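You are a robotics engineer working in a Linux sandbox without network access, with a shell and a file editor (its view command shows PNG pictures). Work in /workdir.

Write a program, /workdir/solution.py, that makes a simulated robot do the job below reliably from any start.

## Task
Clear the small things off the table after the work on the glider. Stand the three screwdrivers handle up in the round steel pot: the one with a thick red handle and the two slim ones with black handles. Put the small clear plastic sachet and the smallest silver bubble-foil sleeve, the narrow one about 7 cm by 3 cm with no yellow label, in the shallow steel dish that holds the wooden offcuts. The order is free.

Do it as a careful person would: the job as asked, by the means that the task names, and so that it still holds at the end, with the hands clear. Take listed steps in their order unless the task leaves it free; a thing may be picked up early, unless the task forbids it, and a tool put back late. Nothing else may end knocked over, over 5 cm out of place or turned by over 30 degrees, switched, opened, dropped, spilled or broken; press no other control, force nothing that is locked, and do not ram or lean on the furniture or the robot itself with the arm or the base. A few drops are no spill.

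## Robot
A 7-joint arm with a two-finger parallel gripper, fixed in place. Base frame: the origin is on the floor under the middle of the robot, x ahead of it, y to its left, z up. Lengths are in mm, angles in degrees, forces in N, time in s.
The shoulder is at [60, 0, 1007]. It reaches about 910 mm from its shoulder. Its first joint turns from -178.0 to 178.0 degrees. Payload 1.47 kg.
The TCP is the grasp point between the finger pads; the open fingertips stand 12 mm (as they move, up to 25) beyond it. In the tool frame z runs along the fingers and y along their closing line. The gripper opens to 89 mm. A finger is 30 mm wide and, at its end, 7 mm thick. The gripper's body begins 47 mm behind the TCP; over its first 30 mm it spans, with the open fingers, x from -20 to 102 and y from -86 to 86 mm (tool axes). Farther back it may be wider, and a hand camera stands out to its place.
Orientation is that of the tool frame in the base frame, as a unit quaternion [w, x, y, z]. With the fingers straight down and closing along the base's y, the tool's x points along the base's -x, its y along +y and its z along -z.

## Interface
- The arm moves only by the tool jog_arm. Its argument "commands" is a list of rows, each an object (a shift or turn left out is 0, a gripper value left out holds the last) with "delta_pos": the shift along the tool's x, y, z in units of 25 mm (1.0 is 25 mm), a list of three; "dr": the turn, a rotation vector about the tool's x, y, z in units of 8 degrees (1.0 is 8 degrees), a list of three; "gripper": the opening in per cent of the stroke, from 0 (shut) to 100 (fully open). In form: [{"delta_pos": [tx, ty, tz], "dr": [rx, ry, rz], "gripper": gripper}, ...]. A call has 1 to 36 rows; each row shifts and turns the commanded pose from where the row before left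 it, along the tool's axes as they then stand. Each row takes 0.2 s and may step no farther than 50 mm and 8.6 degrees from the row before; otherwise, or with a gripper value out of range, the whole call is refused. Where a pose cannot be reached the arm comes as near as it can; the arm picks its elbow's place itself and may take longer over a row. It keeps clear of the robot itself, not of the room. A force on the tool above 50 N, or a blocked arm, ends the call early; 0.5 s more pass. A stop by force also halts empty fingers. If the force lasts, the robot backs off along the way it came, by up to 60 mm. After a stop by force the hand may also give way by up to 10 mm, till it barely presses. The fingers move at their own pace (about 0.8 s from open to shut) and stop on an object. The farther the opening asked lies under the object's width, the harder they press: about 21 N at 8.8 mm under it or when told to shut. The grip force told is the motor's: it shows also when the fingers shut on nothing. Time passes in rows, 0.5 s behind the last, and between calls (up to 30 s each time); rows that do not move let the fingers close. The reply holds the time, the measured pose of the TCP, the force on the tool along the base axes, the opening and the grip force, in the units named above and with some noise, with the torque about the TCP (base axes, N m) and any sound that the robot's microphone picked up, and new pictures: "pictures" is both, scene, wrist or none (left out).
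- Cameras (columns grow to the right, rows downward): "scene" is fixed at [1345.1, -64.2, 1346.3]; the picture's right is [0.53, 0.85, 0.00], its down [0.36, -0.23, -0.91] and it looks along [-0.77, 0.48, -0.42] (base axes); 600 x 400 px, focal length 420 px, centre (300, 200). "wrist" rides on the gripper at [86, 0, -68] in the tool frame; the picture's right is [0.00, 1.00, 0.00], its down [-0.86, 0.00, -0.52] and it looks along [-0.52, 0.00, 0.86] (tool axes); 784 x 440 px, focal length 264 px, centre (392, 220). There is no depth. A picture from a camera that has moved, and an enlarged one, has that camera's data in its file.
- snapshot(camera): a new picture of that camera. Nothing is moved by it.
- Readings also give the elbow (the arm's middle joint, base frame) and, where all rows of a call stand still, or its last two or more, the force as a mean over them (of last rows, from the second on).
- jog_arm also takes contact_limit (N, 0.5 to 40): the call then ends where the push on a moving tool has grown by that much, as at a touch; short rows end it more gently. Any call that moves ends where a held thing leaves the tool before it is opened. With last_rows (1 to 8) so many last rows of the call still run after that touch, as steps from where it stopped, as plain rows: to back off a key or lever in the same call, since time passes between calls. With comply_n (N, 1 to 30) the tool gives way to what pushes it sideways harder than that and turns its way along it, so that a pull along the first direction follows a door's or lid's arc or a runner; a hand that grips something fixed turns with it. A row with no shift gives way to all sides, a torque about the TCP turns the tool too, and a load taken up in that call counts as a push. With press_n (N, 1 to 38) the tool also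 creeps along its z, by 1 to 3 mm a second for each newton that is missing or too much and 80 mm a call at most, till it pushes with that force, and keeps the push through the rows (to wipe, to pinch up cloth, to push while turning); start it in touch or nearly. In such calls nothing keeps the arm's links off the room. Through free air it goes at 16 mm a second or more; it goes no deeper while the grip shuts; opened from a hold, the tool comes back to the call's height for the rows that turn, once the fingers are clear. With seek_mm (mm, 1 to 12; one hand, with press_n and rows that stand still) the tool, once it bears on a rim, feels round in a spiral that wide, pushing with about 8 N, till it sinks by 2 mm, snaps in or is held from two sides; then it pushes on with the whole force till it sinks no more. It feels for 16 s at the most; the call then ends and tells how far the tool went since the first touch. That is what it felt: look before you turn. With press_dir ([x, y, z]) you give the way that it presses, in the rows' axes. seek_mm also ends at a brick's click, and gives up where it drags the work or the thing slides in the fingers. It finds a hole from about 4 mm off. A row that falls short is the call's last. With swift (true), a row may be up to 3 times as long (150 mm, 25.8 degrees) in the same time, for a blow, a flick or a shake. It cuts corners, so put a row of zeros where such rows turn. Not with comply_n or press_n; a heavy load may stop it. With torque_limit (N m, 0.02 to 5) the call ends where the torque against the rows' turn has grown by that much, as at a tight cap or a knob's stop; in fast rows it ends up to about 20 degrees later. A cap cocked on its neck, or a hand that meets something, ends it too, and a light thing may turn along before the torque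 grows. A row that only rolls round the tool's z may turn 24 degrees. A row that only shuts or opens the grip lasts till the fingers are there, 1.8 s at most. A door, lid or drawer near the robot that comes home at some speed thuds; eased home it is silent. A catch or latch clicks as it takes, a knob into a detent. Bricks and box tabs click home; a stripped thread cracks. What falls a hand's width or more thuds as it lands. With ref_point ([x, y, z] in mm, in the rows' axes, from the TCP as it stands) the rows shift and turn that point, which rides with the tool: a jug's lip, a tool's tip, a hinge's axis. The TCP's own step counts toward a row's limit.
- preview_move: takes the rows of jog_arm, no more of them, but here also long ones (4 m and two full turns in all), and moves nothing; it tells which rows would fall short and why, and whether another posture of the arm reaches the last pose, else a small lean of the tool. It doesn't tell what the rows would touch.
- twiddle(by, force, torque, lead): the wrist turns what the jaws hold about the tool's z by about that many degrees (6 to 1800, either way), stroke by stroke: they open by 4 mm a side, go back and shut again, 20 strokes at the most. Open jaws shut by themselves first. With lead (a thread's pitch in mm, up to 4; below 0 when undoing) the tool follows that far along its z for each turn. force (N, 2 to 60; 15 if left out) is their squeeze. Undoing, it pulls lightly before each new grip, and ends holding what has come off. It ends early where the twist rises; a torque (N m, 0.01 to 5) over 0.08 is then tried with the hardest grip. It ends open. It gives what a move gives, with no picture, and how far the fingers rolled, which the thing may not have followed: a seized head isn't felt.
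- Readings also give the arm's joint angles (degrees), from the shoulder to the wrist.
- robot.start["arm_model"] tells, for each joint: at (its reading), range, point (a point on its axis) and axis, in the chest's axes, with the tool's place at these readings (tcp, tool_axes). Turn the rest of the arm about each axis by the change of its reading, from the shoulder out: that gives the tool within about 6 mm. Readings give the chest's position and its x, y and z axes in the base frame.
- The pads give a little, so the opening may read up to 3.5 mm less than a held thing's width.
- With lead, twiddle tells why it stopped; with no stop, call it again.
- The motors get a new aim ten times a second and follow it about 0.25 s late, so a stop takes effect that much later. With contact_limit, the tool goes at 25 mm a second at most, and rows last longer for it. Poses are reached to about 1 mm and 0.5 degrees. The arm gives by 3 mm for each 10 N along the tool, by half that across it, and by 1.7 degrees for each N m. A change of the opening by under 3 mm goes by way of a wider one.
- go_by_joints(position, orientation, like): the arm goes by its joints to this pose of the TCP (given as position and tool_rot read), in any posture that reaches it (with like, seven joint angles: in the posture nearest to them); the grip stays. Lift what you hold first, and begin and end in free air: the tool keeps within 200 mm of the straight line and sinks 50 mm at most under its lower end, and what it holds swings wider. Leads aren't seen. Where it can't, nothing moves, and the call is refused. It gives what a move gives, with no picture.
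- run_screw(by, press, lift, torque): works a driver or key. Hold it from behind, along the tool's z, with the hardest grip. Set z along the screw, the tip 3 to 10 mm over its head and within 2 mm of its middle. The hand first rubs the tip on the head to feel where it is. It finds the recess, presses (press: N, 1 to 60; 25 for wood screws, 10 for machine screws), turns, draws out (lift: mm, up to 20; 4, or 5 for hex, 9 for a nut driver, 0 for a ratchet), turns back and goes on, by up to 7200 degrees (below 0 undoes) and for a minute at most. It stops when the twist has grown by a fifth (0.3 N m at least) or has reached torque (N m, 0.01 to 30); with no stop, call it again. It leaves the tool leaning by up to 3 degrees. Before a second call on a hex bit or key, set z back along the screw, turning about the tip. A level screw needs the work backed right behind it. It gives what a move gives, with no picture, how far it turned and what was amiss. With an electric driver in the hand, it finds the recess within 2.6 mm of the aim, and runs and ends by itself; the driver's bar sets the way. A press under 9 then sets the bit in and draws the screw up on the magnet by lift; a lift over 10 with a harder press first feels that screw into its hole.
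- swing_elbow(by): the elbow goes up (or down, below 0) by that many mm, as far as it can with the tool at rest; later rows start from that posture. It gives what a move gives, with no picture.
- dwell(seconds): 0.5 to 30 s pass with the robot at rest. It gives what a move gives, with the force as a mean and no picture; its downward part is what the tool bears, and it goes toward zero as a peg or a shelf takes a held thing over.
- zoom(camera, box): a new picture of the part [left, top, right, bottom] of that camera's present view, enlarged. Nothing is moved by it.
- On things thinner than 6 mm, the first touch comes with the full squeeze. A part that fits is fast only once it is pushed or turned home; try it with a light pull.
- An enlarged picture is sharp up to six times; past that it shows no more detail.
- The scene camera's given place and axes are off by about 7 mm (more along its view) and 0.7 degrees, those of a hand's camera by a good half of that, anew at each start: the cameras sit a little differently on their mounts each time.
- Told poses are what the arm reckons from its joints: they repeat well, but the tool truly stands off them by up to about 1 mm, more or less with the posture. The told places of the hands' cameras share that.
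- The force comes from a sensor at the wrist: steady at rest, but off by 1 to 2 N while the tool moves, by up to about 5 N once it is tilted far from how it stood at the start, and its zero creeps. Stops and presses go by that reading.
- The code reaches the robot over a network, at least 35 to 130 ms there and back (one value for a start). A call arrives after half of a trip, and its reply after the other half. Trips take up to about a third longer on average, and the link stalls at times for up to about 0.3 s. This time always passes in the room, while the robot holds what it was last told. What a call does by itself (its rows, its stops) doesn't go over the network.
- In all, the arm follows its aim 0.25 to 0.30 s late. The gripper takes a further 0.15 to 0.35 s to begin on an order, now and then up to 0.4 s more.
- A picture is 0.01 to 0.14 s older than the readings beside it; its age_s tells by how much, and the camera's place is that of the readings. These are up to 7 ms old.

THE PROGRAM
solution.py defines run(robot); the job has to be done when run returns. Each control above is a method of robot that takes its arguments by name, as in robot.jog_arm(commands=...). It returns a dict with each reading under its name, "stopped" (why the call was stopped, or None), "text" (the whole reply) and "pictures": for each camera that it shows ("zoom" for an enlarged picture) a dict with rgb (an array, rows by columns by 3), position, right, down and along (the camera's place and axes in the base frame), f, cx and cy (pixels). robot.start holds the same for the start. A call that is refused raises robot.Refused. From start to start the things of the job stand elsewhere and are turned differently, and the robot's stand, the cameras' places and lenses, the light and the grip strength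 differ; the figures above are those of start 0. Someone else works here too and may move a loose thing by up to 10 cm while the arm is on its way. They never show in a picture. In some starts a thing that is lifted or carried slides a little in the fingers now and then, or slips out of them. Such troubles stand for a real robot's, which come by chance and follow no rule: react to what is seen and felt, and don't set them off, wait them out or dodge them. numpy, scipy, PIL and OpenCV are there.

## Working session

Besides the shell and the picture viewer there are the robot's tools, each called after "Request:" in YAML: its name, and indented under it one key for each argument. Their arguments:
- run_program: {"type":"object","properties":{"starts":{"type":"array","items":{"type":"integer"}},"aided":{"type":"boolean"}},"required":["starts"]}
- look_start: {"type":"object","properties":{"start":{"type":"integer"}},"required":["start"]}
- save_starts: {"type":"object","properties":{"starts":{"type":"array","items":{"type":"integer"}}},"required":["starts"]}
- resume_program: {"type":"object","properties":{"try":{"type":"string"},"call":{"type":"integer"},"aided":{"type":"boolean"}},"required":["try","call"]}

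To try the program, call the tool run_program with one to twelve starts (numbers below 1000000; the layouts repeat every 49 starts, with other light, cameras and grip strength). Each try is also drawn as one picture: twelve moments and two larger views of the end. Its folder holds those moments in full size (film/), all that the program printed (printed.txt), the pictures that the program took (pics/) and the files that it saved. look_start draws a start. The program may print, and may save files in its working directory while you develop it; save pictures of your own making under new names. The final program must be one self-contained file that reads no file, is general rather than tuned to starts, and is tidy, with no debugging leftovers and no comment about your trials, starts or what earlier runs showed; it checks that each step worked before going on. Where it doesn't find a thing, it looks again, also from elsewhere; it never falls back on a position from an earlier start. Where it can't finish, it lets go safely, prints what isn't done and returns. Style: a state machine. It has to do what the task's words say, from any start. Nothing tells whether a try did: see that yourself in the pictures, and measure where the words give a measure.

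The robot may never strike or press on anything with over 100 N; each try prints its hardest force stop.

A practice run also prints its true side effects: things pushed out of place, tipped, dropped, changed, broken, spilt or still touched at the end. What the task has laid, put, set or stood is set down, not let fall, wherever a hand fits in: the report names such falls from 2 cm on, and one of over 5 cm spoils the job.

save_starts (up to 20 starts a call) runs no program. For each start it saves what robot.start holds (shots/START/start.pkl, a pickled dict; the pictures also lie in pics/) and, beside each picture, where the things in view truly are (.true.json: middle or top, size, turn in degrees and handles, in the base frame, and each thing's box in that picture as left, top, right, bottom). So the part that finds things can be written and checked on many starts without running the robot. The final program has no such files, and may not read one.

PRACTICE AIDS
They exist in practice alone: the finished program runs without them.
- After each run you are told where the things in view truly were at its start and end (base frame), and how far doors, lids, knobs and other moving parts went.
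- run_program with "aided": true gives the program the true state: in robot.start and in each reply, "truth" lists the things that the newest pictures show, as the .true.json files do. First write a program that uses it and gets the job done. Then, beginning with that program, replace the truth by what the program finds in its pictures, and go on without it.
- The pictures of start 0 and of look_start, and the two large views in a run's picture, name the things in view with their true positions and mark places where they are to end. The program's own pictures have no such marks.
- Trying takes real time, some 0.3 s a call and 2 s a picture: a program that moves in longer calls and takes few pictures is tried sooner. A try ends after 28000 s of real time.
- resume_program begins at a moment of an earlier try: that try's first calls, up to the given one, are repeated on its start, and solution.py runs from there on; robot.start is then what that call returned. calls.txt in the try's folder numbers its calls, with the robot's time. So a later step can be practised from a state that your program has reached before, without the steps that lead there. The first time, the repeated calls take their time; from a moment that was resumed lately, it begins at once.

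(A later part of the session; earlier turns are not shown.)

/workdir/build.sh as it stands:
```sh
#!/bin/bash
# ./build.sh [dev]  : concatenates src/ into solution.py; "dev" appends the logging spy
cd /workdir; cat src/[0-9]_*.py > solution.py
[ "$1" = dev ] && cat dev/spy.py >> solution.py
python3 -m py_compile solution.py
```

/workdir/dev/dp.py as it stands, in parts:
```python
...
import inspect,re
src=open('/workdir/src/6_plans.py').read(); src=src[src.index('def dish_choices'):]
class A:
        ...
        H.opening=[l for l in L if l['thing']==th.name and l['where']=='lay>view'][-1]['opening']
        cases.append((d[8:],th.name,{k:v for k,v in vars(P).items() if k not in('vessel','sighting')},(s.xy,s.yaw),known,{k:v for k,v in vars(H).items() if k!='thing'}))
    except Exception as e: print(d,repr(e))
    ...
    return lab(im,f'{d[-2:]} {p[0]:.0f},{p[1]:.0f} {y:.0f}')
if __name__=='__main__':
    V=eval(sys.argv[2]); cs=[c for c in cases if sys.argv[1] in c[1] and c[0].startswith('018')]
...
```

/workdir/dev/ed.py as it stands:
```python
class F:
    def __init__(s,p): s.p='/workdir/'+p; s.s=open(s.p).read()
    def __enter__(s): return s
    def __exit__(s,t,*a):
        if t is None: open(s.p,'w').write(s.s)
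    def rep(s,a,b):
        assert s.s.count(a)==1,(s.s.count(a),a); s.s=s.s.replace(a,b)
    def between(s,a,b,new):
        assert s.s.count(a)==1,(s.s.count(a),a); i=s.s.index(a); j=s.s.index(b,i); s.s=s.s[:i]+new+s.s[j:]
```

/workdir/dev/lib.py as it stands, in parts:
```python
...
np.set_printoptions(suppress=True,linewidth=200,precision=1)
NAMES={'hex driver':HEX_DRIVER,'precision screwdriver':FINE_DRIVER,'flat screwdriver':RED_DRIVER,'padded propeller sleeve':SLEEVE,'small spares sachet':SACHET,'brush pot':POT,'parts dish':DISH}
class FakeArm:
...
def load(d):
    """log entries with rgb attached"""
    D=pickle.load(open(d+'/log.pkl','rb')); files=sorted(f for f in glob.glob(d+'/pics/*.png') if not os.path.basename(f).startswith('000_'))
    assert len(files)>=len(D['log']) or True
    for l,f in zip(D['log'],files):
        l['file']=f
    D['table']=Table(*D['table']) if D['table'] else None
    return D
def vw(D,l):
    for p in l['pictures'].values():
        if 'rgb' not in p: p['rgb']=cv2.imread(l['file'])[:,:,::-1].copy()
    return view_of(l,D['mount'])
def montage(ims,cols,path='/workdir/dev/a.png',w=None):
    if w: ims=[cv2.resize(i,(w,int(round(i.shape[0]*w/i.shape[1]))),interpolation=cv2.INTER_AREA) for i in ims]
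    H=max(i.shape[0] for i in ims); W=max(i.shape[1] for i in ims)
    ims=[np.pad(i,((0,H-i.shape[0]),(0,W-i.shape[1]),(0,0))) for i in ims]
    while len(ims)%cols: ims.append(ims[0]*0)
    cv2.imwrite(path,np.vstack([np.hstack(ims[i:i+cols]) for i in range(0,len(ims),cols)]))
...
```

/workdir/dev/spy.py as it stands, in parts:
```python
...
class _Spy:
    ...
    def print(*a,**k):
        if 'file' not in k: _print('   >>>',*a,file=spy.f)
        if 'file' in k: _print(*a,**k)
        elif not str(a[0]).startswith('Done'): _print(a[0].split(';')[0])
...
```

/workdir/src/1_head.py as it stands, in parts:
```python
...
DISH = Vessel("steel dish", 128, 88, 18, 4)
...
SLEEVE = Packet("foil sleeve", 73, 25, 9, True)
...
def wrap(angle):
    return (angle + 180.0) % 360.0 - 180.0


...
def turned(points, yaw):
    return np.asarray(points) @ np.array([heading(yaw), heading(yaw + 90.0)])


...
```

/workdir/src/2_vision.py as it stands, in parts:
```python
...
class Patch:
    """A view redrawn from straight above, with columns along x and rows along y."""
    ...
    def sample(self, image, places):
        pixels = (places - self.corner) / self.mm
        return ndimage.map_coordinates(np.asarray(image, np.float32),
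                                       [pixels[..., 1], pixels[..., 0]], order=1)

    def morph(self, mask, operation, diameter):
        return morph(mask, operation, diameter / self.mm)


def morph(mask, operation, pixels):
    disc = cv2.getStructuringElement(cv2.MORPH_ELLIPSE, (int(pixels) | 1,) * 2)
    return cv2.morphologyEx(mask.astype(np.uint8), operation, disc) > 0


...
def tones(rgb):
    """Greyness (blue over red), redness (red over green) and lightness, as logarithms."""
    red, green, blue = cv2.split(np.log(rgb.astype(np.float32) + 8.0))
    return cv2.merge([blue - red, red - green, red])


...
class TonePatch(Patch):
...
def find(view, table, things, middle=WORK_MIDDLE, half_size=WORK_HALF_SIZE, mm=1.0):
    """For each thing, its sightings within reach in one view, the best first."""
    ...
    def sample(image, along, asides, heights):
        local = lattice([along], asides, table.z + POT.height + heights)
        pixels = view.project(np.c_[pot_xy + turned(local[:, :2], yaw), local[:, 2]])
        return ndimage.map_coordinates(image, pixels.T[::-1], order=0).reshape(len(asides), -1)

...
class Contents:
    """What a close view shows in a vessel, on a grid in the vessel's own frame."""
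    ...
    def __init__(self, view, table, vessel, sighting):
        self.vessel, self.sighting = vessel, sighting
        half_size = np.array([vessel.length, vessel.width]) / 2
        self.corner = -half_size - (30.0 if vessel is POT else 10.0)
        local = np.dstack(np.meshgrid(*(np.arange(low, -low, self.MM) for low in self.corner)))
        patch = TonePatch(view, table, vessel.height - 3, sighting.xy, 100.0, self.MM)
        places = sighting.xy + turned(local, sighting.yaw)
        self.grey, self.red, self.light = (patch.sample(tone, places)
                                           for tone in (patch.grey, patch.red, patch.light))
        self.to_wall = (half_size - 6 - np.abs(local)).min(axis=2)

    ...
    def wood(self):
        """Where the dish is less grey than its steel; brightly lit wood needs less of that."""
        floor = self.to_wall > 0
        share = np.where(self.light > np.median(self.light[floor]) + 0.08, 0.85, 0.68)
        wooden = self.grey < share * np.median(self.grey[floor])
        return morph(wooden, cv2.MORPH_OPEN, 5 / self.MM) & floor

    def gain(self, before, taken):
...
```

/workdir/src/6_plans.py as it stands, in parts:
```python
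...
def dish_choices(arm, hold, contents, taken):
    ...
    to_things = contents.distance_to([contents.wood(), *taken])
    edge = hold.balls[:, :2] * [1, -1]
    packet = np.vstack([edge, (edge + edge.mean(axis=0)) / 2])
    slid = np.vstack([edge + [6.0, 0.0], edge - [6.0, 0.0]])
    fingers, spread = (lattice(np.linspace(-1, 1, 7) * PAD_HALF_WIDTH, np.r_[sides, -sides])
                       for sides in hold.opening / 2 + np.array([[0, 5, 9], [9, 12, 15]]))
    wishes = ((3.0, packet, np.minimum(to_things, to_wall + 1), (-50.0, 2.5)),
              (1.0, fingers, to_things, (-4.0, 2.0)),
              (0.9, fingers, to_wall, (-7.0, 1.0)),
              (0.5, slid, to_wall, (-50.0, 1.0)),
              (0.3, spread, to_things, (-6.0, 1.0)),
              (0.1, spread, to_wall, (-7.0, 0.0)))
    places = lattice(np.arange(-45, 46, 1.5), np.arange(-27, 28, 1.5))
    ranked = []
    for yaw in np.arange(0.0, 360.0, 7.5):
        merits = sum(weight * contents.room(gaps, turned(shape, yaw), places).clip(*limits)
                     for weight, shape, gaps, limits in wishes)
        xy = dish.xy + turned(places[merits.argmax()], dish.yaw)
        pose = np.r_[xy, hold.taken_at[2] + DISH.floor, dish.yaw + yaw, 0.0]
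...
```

View /workdir/dev/a.png

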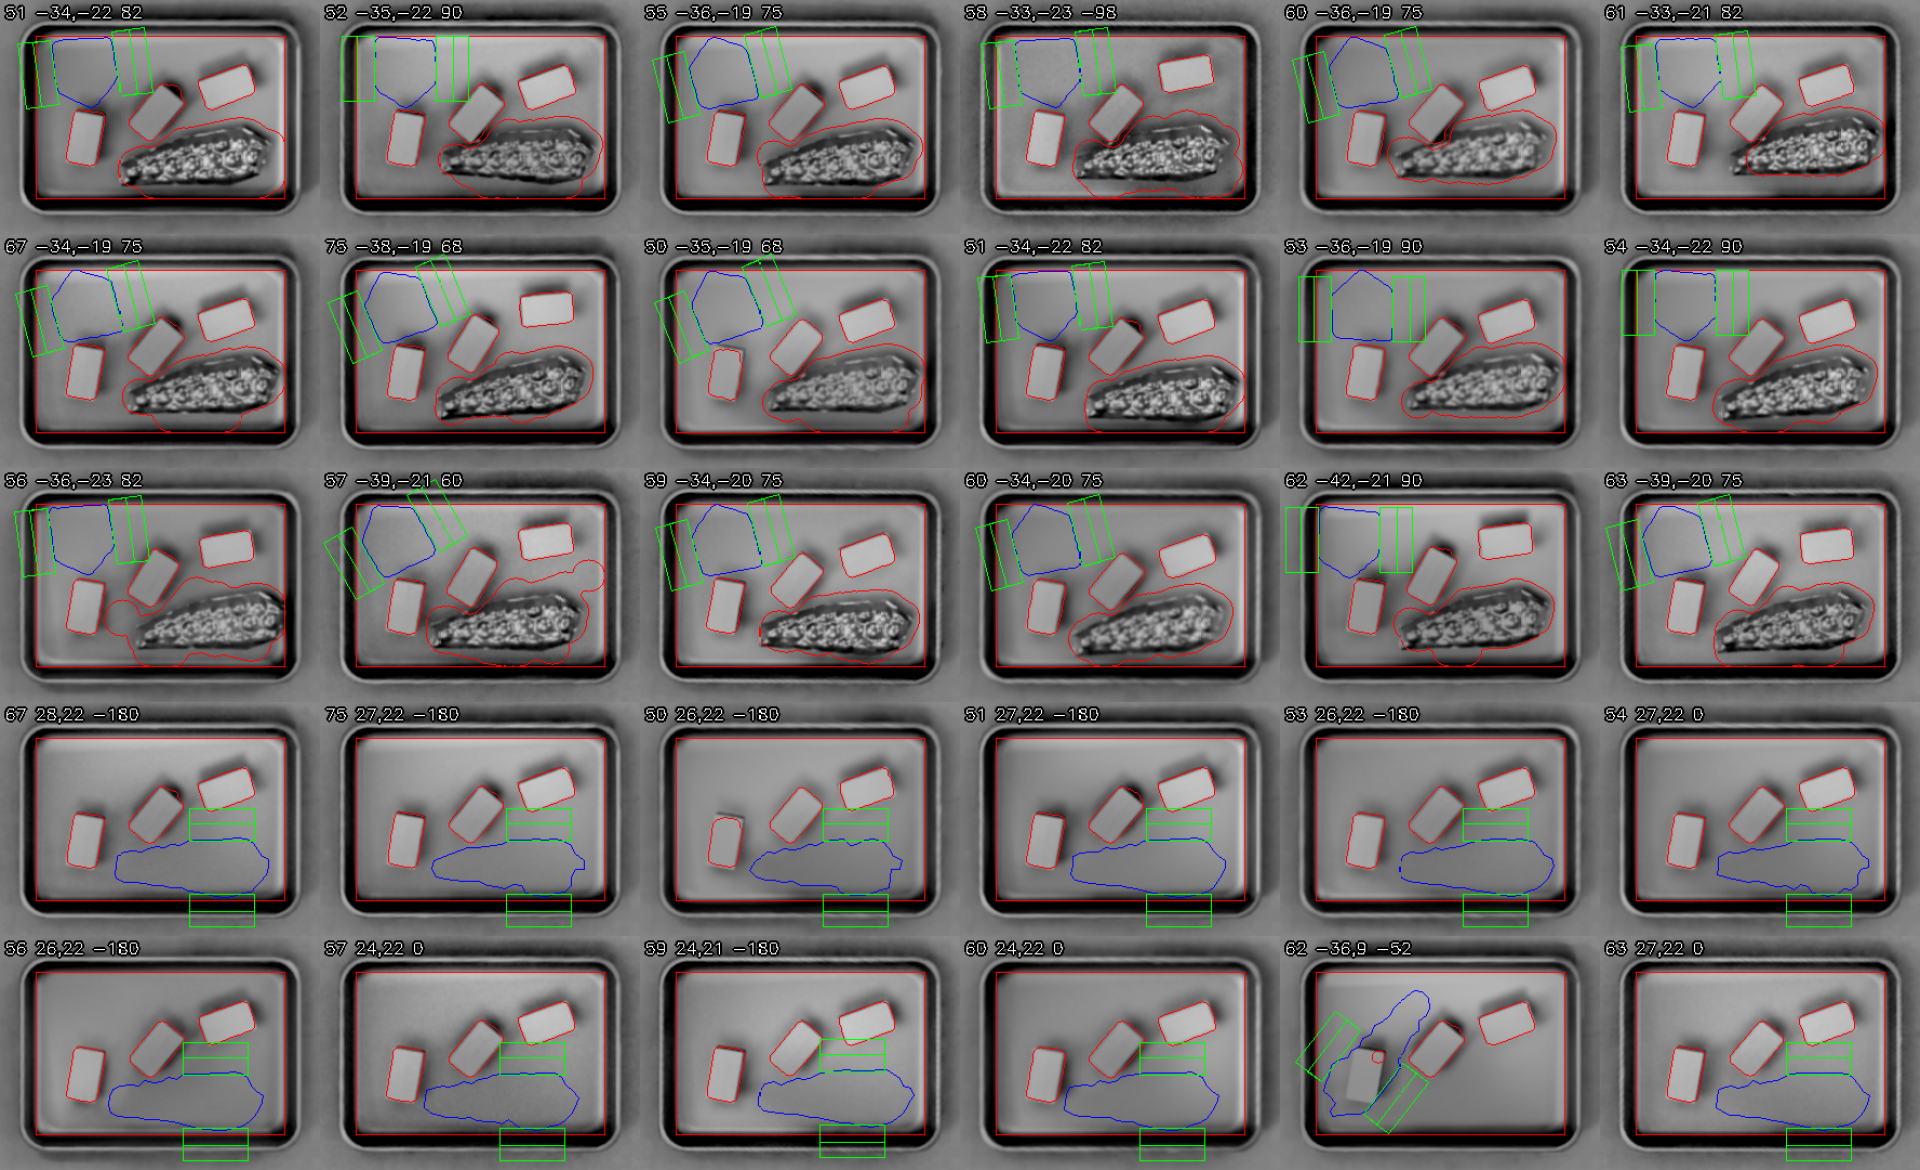

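```bash
cd /workdir/dev; cat > wd.py <<'E'
from lib import *
if os.path.exists('wd.pkl'): W=pickle.load(open('wd.pkl','rb'))
else:
  W=[]
  for d in sorted(glob.glob('../runs/0*')):
    try: D=load(d); L=D['log']
    except Exception: continue
    cs=[l for l in L if l.get('thing')==SLEEVE.name and 'close' in l.get('where','') and 'file' in l]
    for k,c in enumerate(cs[:1]+cs[-1:]):
      try:
        t=[t for t in c['truth'] if t['name']=='parts dish'][0]
        v=vw(D,c); s=find(v,D['table'],[DISH],np.array(t['centre'][:2]),109,0.5)[DISH][0]
      except Exception as e: continue
      s.yaw=t['yaw']+wrap(2*(s.yaw-t['yaw']))/2
      P=Contents(v,D['table'],DISH,s)
      local=np.dstack(np.meshgrid(*(np.arange(low,-low,P.MM) for low in P.corner))); pl=s.xy+turned(local,s.yaw)
      pa=Patch(v,D['table'].z+15,s.xy,100.,.5); rgb=np.dstack([pa.sample(pa.rgb[...,i],pl) for i in range(3)])
      oc=[(np.abs(turned(pl-o['centre'][:2],-o['yaw']))-[12,7]).max(2).astype('f2') for o in c['truth'] if 'offcut' in o['name']]
      W.append((d[8:].replace('_start','s')+'ab'[k],{k:v for k,v in vars(P).items() if k not in('vessel','sighting')},rgb.astype('u1'),oc))
  pickle.dump(W,open('wd.pkl','wb'))
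def cont(w):
    P=Contents.__new__(Contents); vars(P).update(w[1],vessel=DISH); return P
def score(fn):
    R=[]
    for w in W:
        if len(w[3])<3: continue
        P=cont(w); m=fn(P); far=np.min(w[3],axis=0)>3
        R.append((min(m[o<-1].mean() for o in w[3]),(m&far).sum()/4,w[0]))
    print(len(R),'cover',[(round(a,2),n) for a,b,n in sorted(R)[:10]])
    print(' extra',[(int(b),n) for a,b,n in sorted(R,key=lambda r:-r[1]) if n[-1]=='a'][:8])
if __name__=='__main__':
    score(lambda P:P.wood())
    rows=[]
    for w in W:
        if w[0][-1]!='a': continue
        P=cont(w); f=P.to_wall>0; g,l=np.median(P.grey[f]),np.median(P.light[f])
        for o in w[3]: rows.append((np.median(P.grey[o<-2])/g,np.median(P.light[o<-2])-l,g,w[0],np.median(w[2][o<-2],axis=0),np.median(w[2][f],axis=0)))
    for r in sorted(rows,key=lambda r:-r[0])[:24]: print('%.2f %.2f %.2f'%r[:3],*r[3:])
E
python wd.py | sed 's/np.float64//g'
```

```text
116 cover [((0.07), '018s62a'), ((0.89), '011s24a'), ((0.92), '018s50a'), ((0.93), '011s24b'), ((0.95), '018s50b'), ((0.95), '015s61a'), ((0.95), '008s3b'), ((0.95), '015s61b'), ((0.95), '009s18a'), ((0.96), '011s14a')]
 extra [(34, '011s24a'), (4, '008s3a'), (1, '015s51a'), (0, '007s0a'), (0, '008s1a'), (0, '008s2a'), (0, '008s4a'), (0, '008s5a')]
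0.60 0.32 0.61 011s22a [238. 206. 135.] [193. 179. 139.]
0.59 0.15 0.60 010s19a [254. 214. 127.] [207. 181. 129.]
0.58 0.34 0.60 010s19a [254. 208. 124.] [207. 181. 129.]
0.56 0.35 0.62 009s25a [240. 219. 144.] [189. 188. 148.]
0.56 0.36 0.61 011s20a [252. 213. 131.] [191. 176. 130.]
0.56 0.35 0.62 009s10a [229. 197. 119.] [177. 168. 120.]
0.55 0.33 0.62 009s11a [199. 160.  94.] [158. 139.  97.]
0.54 0.33 0.61 010s11a [224. 180. 107.] [179. 157. 110.]
0.54 0.35 0.62 010s12a [169. 156. 105.] [130. 133. 107.]
0.54 0.23 0.62 009s10a [236. 204. 121.] [177. 168. 120.]
0.54 0.34 0.62 009s12a [164. 151. 101.] [127. 129. 104.]
0.53 0.34 0.61 010s21a [198. 169. 104.] [146. 138. 100.]
0.53 0.43 0.62 007s0a [182. 150.  86.] [137. 124.  87.]
0.53 0.25 0.61 011s20a [254. 216. 132.] [191. 176. 130.]
0.53 0.24 0.62 009s25a [244. 222. 145.] [189. 188. 148.]
0.53 0.32 0.61 010s34a [195. 168. 101.] [149. 140. 100.]
0.53 0.33 0.61 011s14a [165. 146.  95.] [128. 124.  98.]
0.53 0.37 0.58 010s29a [211. 181. 115.] [152. 142. 108.]
0.53 0.34 0.61 009s9a [168. 153.  99.] [128. 128. 101.]
0.53 0.34 0.61 011s15a [184. 157.  94.] [144. 135.  96.]
0.52 0.27 0.62 009s12a [177. 162. 108.] [127. 129. 104.]
0.52 0.20 0.62 009s11a [208. 166.  97.] [158. 139.  97.]
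0.52 0.36 0.61 008s1a [164. 138.  82.] [124. 114.  82.]
0.52 0.27 0.62 010s12a [181. 167. 111.] [130. 133. 107.]/workdir/dev/wd.py:28: RuntimeWarning: Mean of empty slice.
  R.append((min(m[o<-1].mean() for o in w[3]),(m&far).sum()/4,w[0]))
numpy/_core/_methods.py:144: RuntimeWarning: invalid value encountered in scalar divide
  ret = ret.dtype.type(ret / rcount)
numpy/_core/fromnumeric.py:3860: RuntimeWarning: Mean of empty slice.
  return _methods._mean(a, axis=axis, dtype=dtype,
numpy/_core/_methods.py:144: RuntimeWarning: invalid value encountered in divide
  ret = ret.dtype.type(ret / rcount)
numpy/_core/_methods.py:136: RuntimeWarning: invalid value encountered in divide
  ret = um.true_divide(
```

```bash
cd /workdir/dev; python - <<'E' 2>&1 | grep -v Warn
from wd import *
ims=[]
br=sorted([w for w in W if w[0][-1]=='a'],key=lambda w:-np.median(w[2][cont(w).to_wall>0][:,0]))
print([(w[0],int(np.median(w[2][cont(w).to_wall>0][:,0]))) for w in br[:10]])
for w in br[:5]+br[-1:]:
    P=cont(w); f=P.to_wall>0; g,l=np.median(P.grey[f]),np.median(P.light[f]); r=np.median(P.red[f])
    print(w[0],'%.2f'%g,np.median(w[2][f],axis=0),[('%.2f %.2f %.2f'%(np.median(P.grey[o<-2])/g,np.median(P.light[o<-2])-l,np.median(P.red[o<-2])-r),np.median(w[2][o<-2],axis=0).tolist()) for o in w[3] if (o<-2).any()])
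    G=lambda a:cv2.cvtColor(np.clip(128+a*500,0,255).astype('u1'),8)
    y=P.grey+P.red
    ims+=[lab(w[2][...,::-1].copy(),w[0]),G(P.grey-g),G(y-np.median(y[f]))]
montage(ims,6,w=320)
E
```

```text
[('018s62a', 222), ('018s50a', 210), ('010s19a', 207), ('015s52a', 195), ('011s22a', 193), ('015s55a', 193), ('011s20a', 191), ('009s25a', 189), ('011s28a', 188), ('015s33a', 187)]
018s62a 0.59 [222. 210. 162.] [('0.69 0.27 -0.01', [255.0, 244.0, 158.0]), ('0.14 0.08 0.17', [255.0, 214.0, 127.0]), ('0.72 0.07 -0.03', [255.0, 252.0, 163.0])]
018s50a 0.61 [210. 191. 139.] [('0.61 0.30 0.06', [251.0, 216.0, 137.0]), ('0.30 0.14 0.14', [239.0, 194.0, 112.0]), ('0.69 0.12 0.03', [254.0, 229.0, 150.0])]
010s19a 0.60 [207. 181. 129.] [('0.58 0.34 0.06', [254.0, 208.0, 124.0]), ('0.14 0.11 0.17', [237.0, 181.0, 98.0]), ('0.59 0.15 0.05', [254.0, 214.0, 127.0])]
015s52a 0.60 [195. 180. 137.] [('0.57 0.37 0.07', [250.0, 214.0, 137.0]), ('0.11 0.10 0.18', [230.0, 185.0, 107.0]), ('0.55 0.22 0.08', [253.0, 217.0, 139.0])]
011s22a 0.61 [193. 179. 139.] [('0.60 0.32 0.06', [238.0, 206.0, 135.0]), ('0.27 0.15 0.14', [223.0, 181.0, 107.0]), ('0.60 0.19 0.07', [243.0, 212.0, 139.0])]
008s1a 0.61 [124. 114.  82.] [('0.52 0.36 0.09', [164.0, 138.0, 82.0]), ('0.19 0.16 0.17', [150.0, 119.0, 65.0]), ('0.48 0.25 0.10', [173.0, 145.0, 86.0])]
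```

View /workdir/dev/a.png

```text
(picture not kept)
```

```bash
cd /workdir/dev; python -W ignore - <<'E' 2>&1 | sed 's/np.float64//g'
import wd
from wd import *
for w in W:
    t=tones(cv2.GaussianBlur(w[2].astype('f4'),(0,0),0.7)); w[1]['yellow']=-t[...,0]-t[...,1]
lo=[];hi=[]
for w in W:
    if len(w[3])<3: continue
    P=cont(w); f=P.to_wall>0; y=P.yellow-np.median(P.yellow[f]); far=(np.min(w[3],axis=0)>3)&f
    if all((o<-2).any() for o in w[3]): lo.append(round(min(float(np.median(y[o<-2])) for o in w[3]),3)); hi.append(round(float(np.percentile(y[far],98)),3))
print(sorted(lo)[:8],sorted(hi)[-8:])
for th in (0.06,0.08,0.1):
    def fn(P):
        f=P.to_wall>0
        return morph((P.yellow-np.median(P.yellow[f])>th)&f,cv2.MORPH_OPEN,10)
    print(th); score(fn)
E
```

```text
[0.147, 0.151, 0.171, 0.176, 0.176, 0.178, 0.178, 0.18] [0.041, 0.042, 0.045, 0.046, 0.046, 0.048, 0.048, 0.056]
0.06
116 cover [((0.9), '011s24a'), ((0.95), '011s24b'), ((0.96), '009s18a'), ((0.98), '011s15a'), ((0.98), '011s14a'), ((0.98), '008s3b'), ((0.99), '015s61a'), ((0.99), '015s61b'), ((0.99), '009s18b'), ((0.99), '008s3a')]
 extra [(46, '011s24a'), (4, '008s3a'), (0, '015s61a'), (0, '015s75a'), (0, '007s0a'), (0, '008s1a'), (0, '008s2a'), (0, '008s4a')]
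0.08
116 cover [((0.89), '011s24a'), ((0.93), '011s24b'), ((0.95), '009s18a'), ((0.96), '011s15a'), ((0.97), '008s3b'), ((0.98), '011s14a'), ((0.98), '009s18b'), ((0.98), '015s61a'), ((0.98), '015s61b'), ((0.99), '008s3a')]
 extra [(34, '011s24a'), (2, '008s3a'), (0, '007s0a'), (0, '008s1a'), (0, '008s2a'), (0, '008s4a'), (0, '008s5a'), (0, '008s6a')]
0.1
116 cover [((0.87), '011s24a'), ((0.92), '011s24b'), ((0.94), '009s18a'), ((0.95), '011s15a'), ((0.96), '008s3b'), ((0.96), '009s18b'), ((0.97), '010s11a'), ((0.97), '008s8b'), ((0.97), '015s61a'), ((0.97), '008s3a')]
 extra [(27, '011s24a'), (0, '008s3a'), (0, '007s0a'), (0, '008s1a'), (0, '008s2a'), (0, '008s4a'), (0, '008s5a'), (0, '008s6a')]
```

```bash
cd /workdir; python - <<'E'
import sys; sys.path.insert(0,'dev')
from ed import F
with F('src/2_vision.py') as f:
    f.rep('''        self.to_wall = (half_size - 6''','''        _, green, blue = cv2.split(np.log(cv2.GaussianBlur(patch.rgb, (0, 0), 0.7) + 8.0))
        self.yellow = patch.sample(green - blue, places)
        self.to_wall = (half_size - 6''')
    f.rep('''        """Where the dish is less grey than its steel; brightly lit wood needs less of that."""
        floor = self.to_wall > 0
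        share = np.where(self.light > np.median(self.light[floor]) + 0.08, 0.85, 0.68)
        wooden = self.grey < share * np.median(self.grey[floor])
        return morph(wooden, cv2.MORPH_OPEN, 5 / self.MM) & floor
''','''        """Where the dish's floor shows something yellower than its steel."""
        floor = self.to_wall > 0
        wooden = floor & (self.yellow > np.median(self.yellow[floor]) + 0.08)
        return morph(wooden, cv2.MORPH_OPEN, 5 / self.MM)
''')
with F('src/6_plans.py') as f:
    f.rep('0.3, spread','0.7, spread'); f.rep('fingers, to_wall, (-7.0','fingers, to_wall, (-12.0')
E
./build.sh dev; ls shots | tr '\n' ' '
```

```text
0 1 10 11 12 13 14 15 16 17 18 19 2 20 21 22 23 24 25 26 27 28 29 3 30 31 32 33 34 35 4 5 6 7 8 9 
```

Request:
save_starts:
  starts: [98,99,100,101,102,103,104,105,106,107,108,109,110,111,112,113,114,115,116,117]

```text
shots/98: start.pkl, pics/000_scene.true.json, pics/000_wrist.true.json
shots/99: start.pkl, pics/000_scene.true.json, pics/000_wrist.true.json
shots/100: start.pkl, pics/000_scene.true.json, pics/000_wrist.true.json
shots/101: start.pkl, pics/000_scene.true.json, pics/000_wrist.true.json
shots/102: start.pkl, pics/000_scene.true.json, pics/000_wrist.true.json
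shots/103: start.pkl, pics/000_scene.true.json, pics/000_wrist.true.json
shots/104: start.pkl, pics/000_scene.true.json, pics/000_wrist.true.json
shots/105: start.pkl, pics/000_scene.true.json, pics/000_wrist.true.json
shots/106: start.pkl, pics/000_scene.true.json, pics/000_wrist.true.json
shots/107: start.pkl, pics/000_scene.true.json, pics/000_wrist.true.json
shots/108: start.pkl, pics/000_scene.true.json, pics/000_wrist.true.json
shots/109: start.pkl, pics/000_scene.true.json, pics/000_wrist.true.json
shots/110: start.pkl, pics/000_scene.true.json, pics/000_wrist.true.json
shots/111: start.pkl, pics/000_scene.true.json, pics/000_wrist.true.json
shots/112: start.pkl, pics/000_scene.true.json, pics/000_wrist.true.json
shots/113: start.pkl, pics/000_scene.true.json, pics/000_wrist.true.json
shots/114: start.pkl, pics/000_scene.true.json, pics/000_wrist.true.json
shots/115: start.pkl, pics/000_scene.true.json, pics/000_wrist.true.json
shots/116: start.pkl, pics/000_scene.true.json, pics/000_wrist.true.json
shots/117: start.pkl, pics/000_scene.true.json, pics/000_wrist.true.json
```

Request:
save_starts:
  starts: [118,119,120,121,122,123,124,125,126,127,128,129,130,131,132,133,147,148,149,150]

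```text
shots/118: start.pkl, pics/000_scene.true.json, pics/000_wrist.true.json
shots/119: start.pkl, pics/000_scene.true.json, pics/000_wrist.true.json
shots/120: start.pkl, pics/000_scene.true.json, pics/000_wrist.true.json
shots/121: start.pkl, pics/000_scene.true.json, pics/000_wrist.true.json
shots/122: start.pkl, pics/000_scene.true.json, pics/000_wrist.true.json
shots/123: start.pkl, pics/000_scene.true.json, pics/000_wrist.true.json
shots/124: start.pkl, pics/000_scene.true.json, pics/000_wrist.true.json
shots/125: start.pkl, pics/000_scene.true.json, pics/000_wrist.true.json
shots/126: start.pkl, pics/000_scene.true.json, pics/000_wrist.true.json
shots/127: start.pkl, pics/000_scene.true.json, pics/000_wrist.true.json
shots/128: start.pkl, pics/000_scene.true.json, pics/000_wrist.true.json
shots/129: start.pkl, pics/000_scene.true.json, pics/000_wrist.true.json
shots/130: start.pkl, pics/000_scene.true.json, pics/000_wrist.true.json
shots/131: start.pkl, pics/000_scene.true.json, pics/000_wrist.true.json
shots/132: start.pkl, pics/000_scene.true.json, pics/000_wrist.true.json
shots/133: start.pkl, pics/000_scene.true.json, pics/000_wrist.true.json
shots/147: start.pkl, pics/000_scene.true.json, pics/000_wrist.true.json
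shots/148: start.pkl, pics/000_scene.true.json, pics/000_wrist.true.json
shots/149: start.pkl, pics/000_scene.true.json, pics/000_wrist.true.json
shots/150: start.pkl, pics/000_scene.true.json, pics/000_wrist.true.json
```

Request:
save_starts:
  starts: [62,64,65,66,68,69,70,71,72,73,74,76,77,78,79,80,81,82,83,84]

```text
shots/62: start.pkl, pics/000_scene.true.json, pics/000_wrist.true.json
shots/64: start.pkl, pics/000_scene.true.json, pics/000_wrist.true.json
shots/65: start.pkl, pics/000_scene.true.json, pics/000_wrist.true.json
shots/66: start.pkl, pics/000_scene.true.json, pics/000_wrist.true.json
shots/68: start.pkl, pics/000_scene.true.json, pics/000_wrist.true.json
shots/69: start.pkl, pics/000_scene.true.json, pics/000_wrist.true.json
shots/70: start.pkl, pics/000_scene.true.json, pics/000_wrist.true.json
shots/71: start.pkl, pics/000_scene.true.json, pics/000_wrist.true.json
shots/72: start.pkl, pics/000_scene.true.json, pics/000_wrist.true.json
shots/73: start.pkl, pics/000_scene.true.json, pics/000_wrist.true.json
shots/74: start.pkl, pics/000_scene.true.json, pics/000_wrist.true.json
shots/76: start.pkl, pics/000_scene.true.json, pics/000_wrist.true.json
shots/77: start.pkl, pics/000_scene.true.json, pics/000_wrist.true.json
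shots/78: start.pkl, pics/000_scene.true.json, pics/000_wrist.true.json
shots/79: start.pkl, pics/000_scene.true.json, pics/000_wrist.true.json
shots/80: start.pkl, pics/000_scene.true.json, pics/000_wrist.true.json
shots/81: start.pkl, pics/000_scene.true.json, pics/000_wrist.true.json
shots/82: start.pkl, pics/000_scene.true.json, pics/000_wrist.true.json
shots/83: start.pkl, pics/000_scene.true.json, pics/000_wrist.true.json
shots/84: start.pkl, pics/000_scene.true.json, pics/000_wrist.true.json
```

```bash
cd /workdir/dev; cat > ex.py <<'E'
from lib import *
R=[]
for d in glob.glob('../shots/*'):
    S=pickle.load(open(d+'/start.pkl','rb')); p=S['pictures']['wrist']; im=p['rgb']
    t=tones(cv2.medianBlur(im,5)); m=(t[...,0]<-0.6)&(t[...,1]>0.1)&(t[...,1]<0.5)
    if m.mean()<0.03: print(d,'little table'); continue
    c=np.percentile(im[m],70,axis=0); g=im.mean(2).astype('f4')
    noise=np.mean(np.abs(g-cv2.GaussianBlur(g,(0,0),1.5))[m].clip(0,6))
    a=np.abs(cv2.Sobel(g,-1,1,0)); b=np.abs(cv2.Sobel(cv2.GaussianBlur(g,(0,0),2),-1,1,0))
    R.append((int(d.split('/')[-1]),c[1],np.log(c[0]/c[2]),np.log(c[0]/c[1]),noise,np.percentile(a,99.9)/np.percentile(b,99.9),p['f']))
R=np.array(R)
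for k,n in enumerate(['green','r/b','r/g','noise','sharp','f'],1):
    s=R[R[:,k].argsort()]; print(n,[(int(r[0]),round(float(r[k]),2)) for r in np.r_[s[:4],s[-5:]]])
E
python ex.py
```

```text
green [(126, 120.0), (123, 126.0), (1, 130.0), (23, 132.0), (106, 196.0), (80, 196.0), (8, 196.0), (98, 208.0), (131, 217.0)]
r/b [(98, 0.84), (104, 0.84), (131, 0.86), (12, 0.87), (0, 1.1), (109, 1.1), (11, 1.1), (133, 1.12), (35, 1.12)]
r/g [(131, 0.16), (12, 0.18), (148, 0.19), (68, 0.19), (121, 0.32), (133, 0.32), (11, 0.32), (111, 0.34), (35, 0.35)]
noise [(12, 1.09), (6, 1.18), (35, 1.31), (117, 1.36), (105, 2.32), (131, 2.34), (28, 2.35), (102, 2.38), (70, 2.38)]
sharp [(112, 1.82), (82, 1.92), (6, 2.0), (22, 2.03), (1, 3.68), (66, 3.69), (24, 3.84), (83, 4.26), (77, 4.37)]
f [(3, 264.5), (83, 264.5), (84, 264.5), (64, 264.5), (73, 264.5), (1, 264.5), (28, 264.5), (82, 264.5), (34, 264.5)]
```

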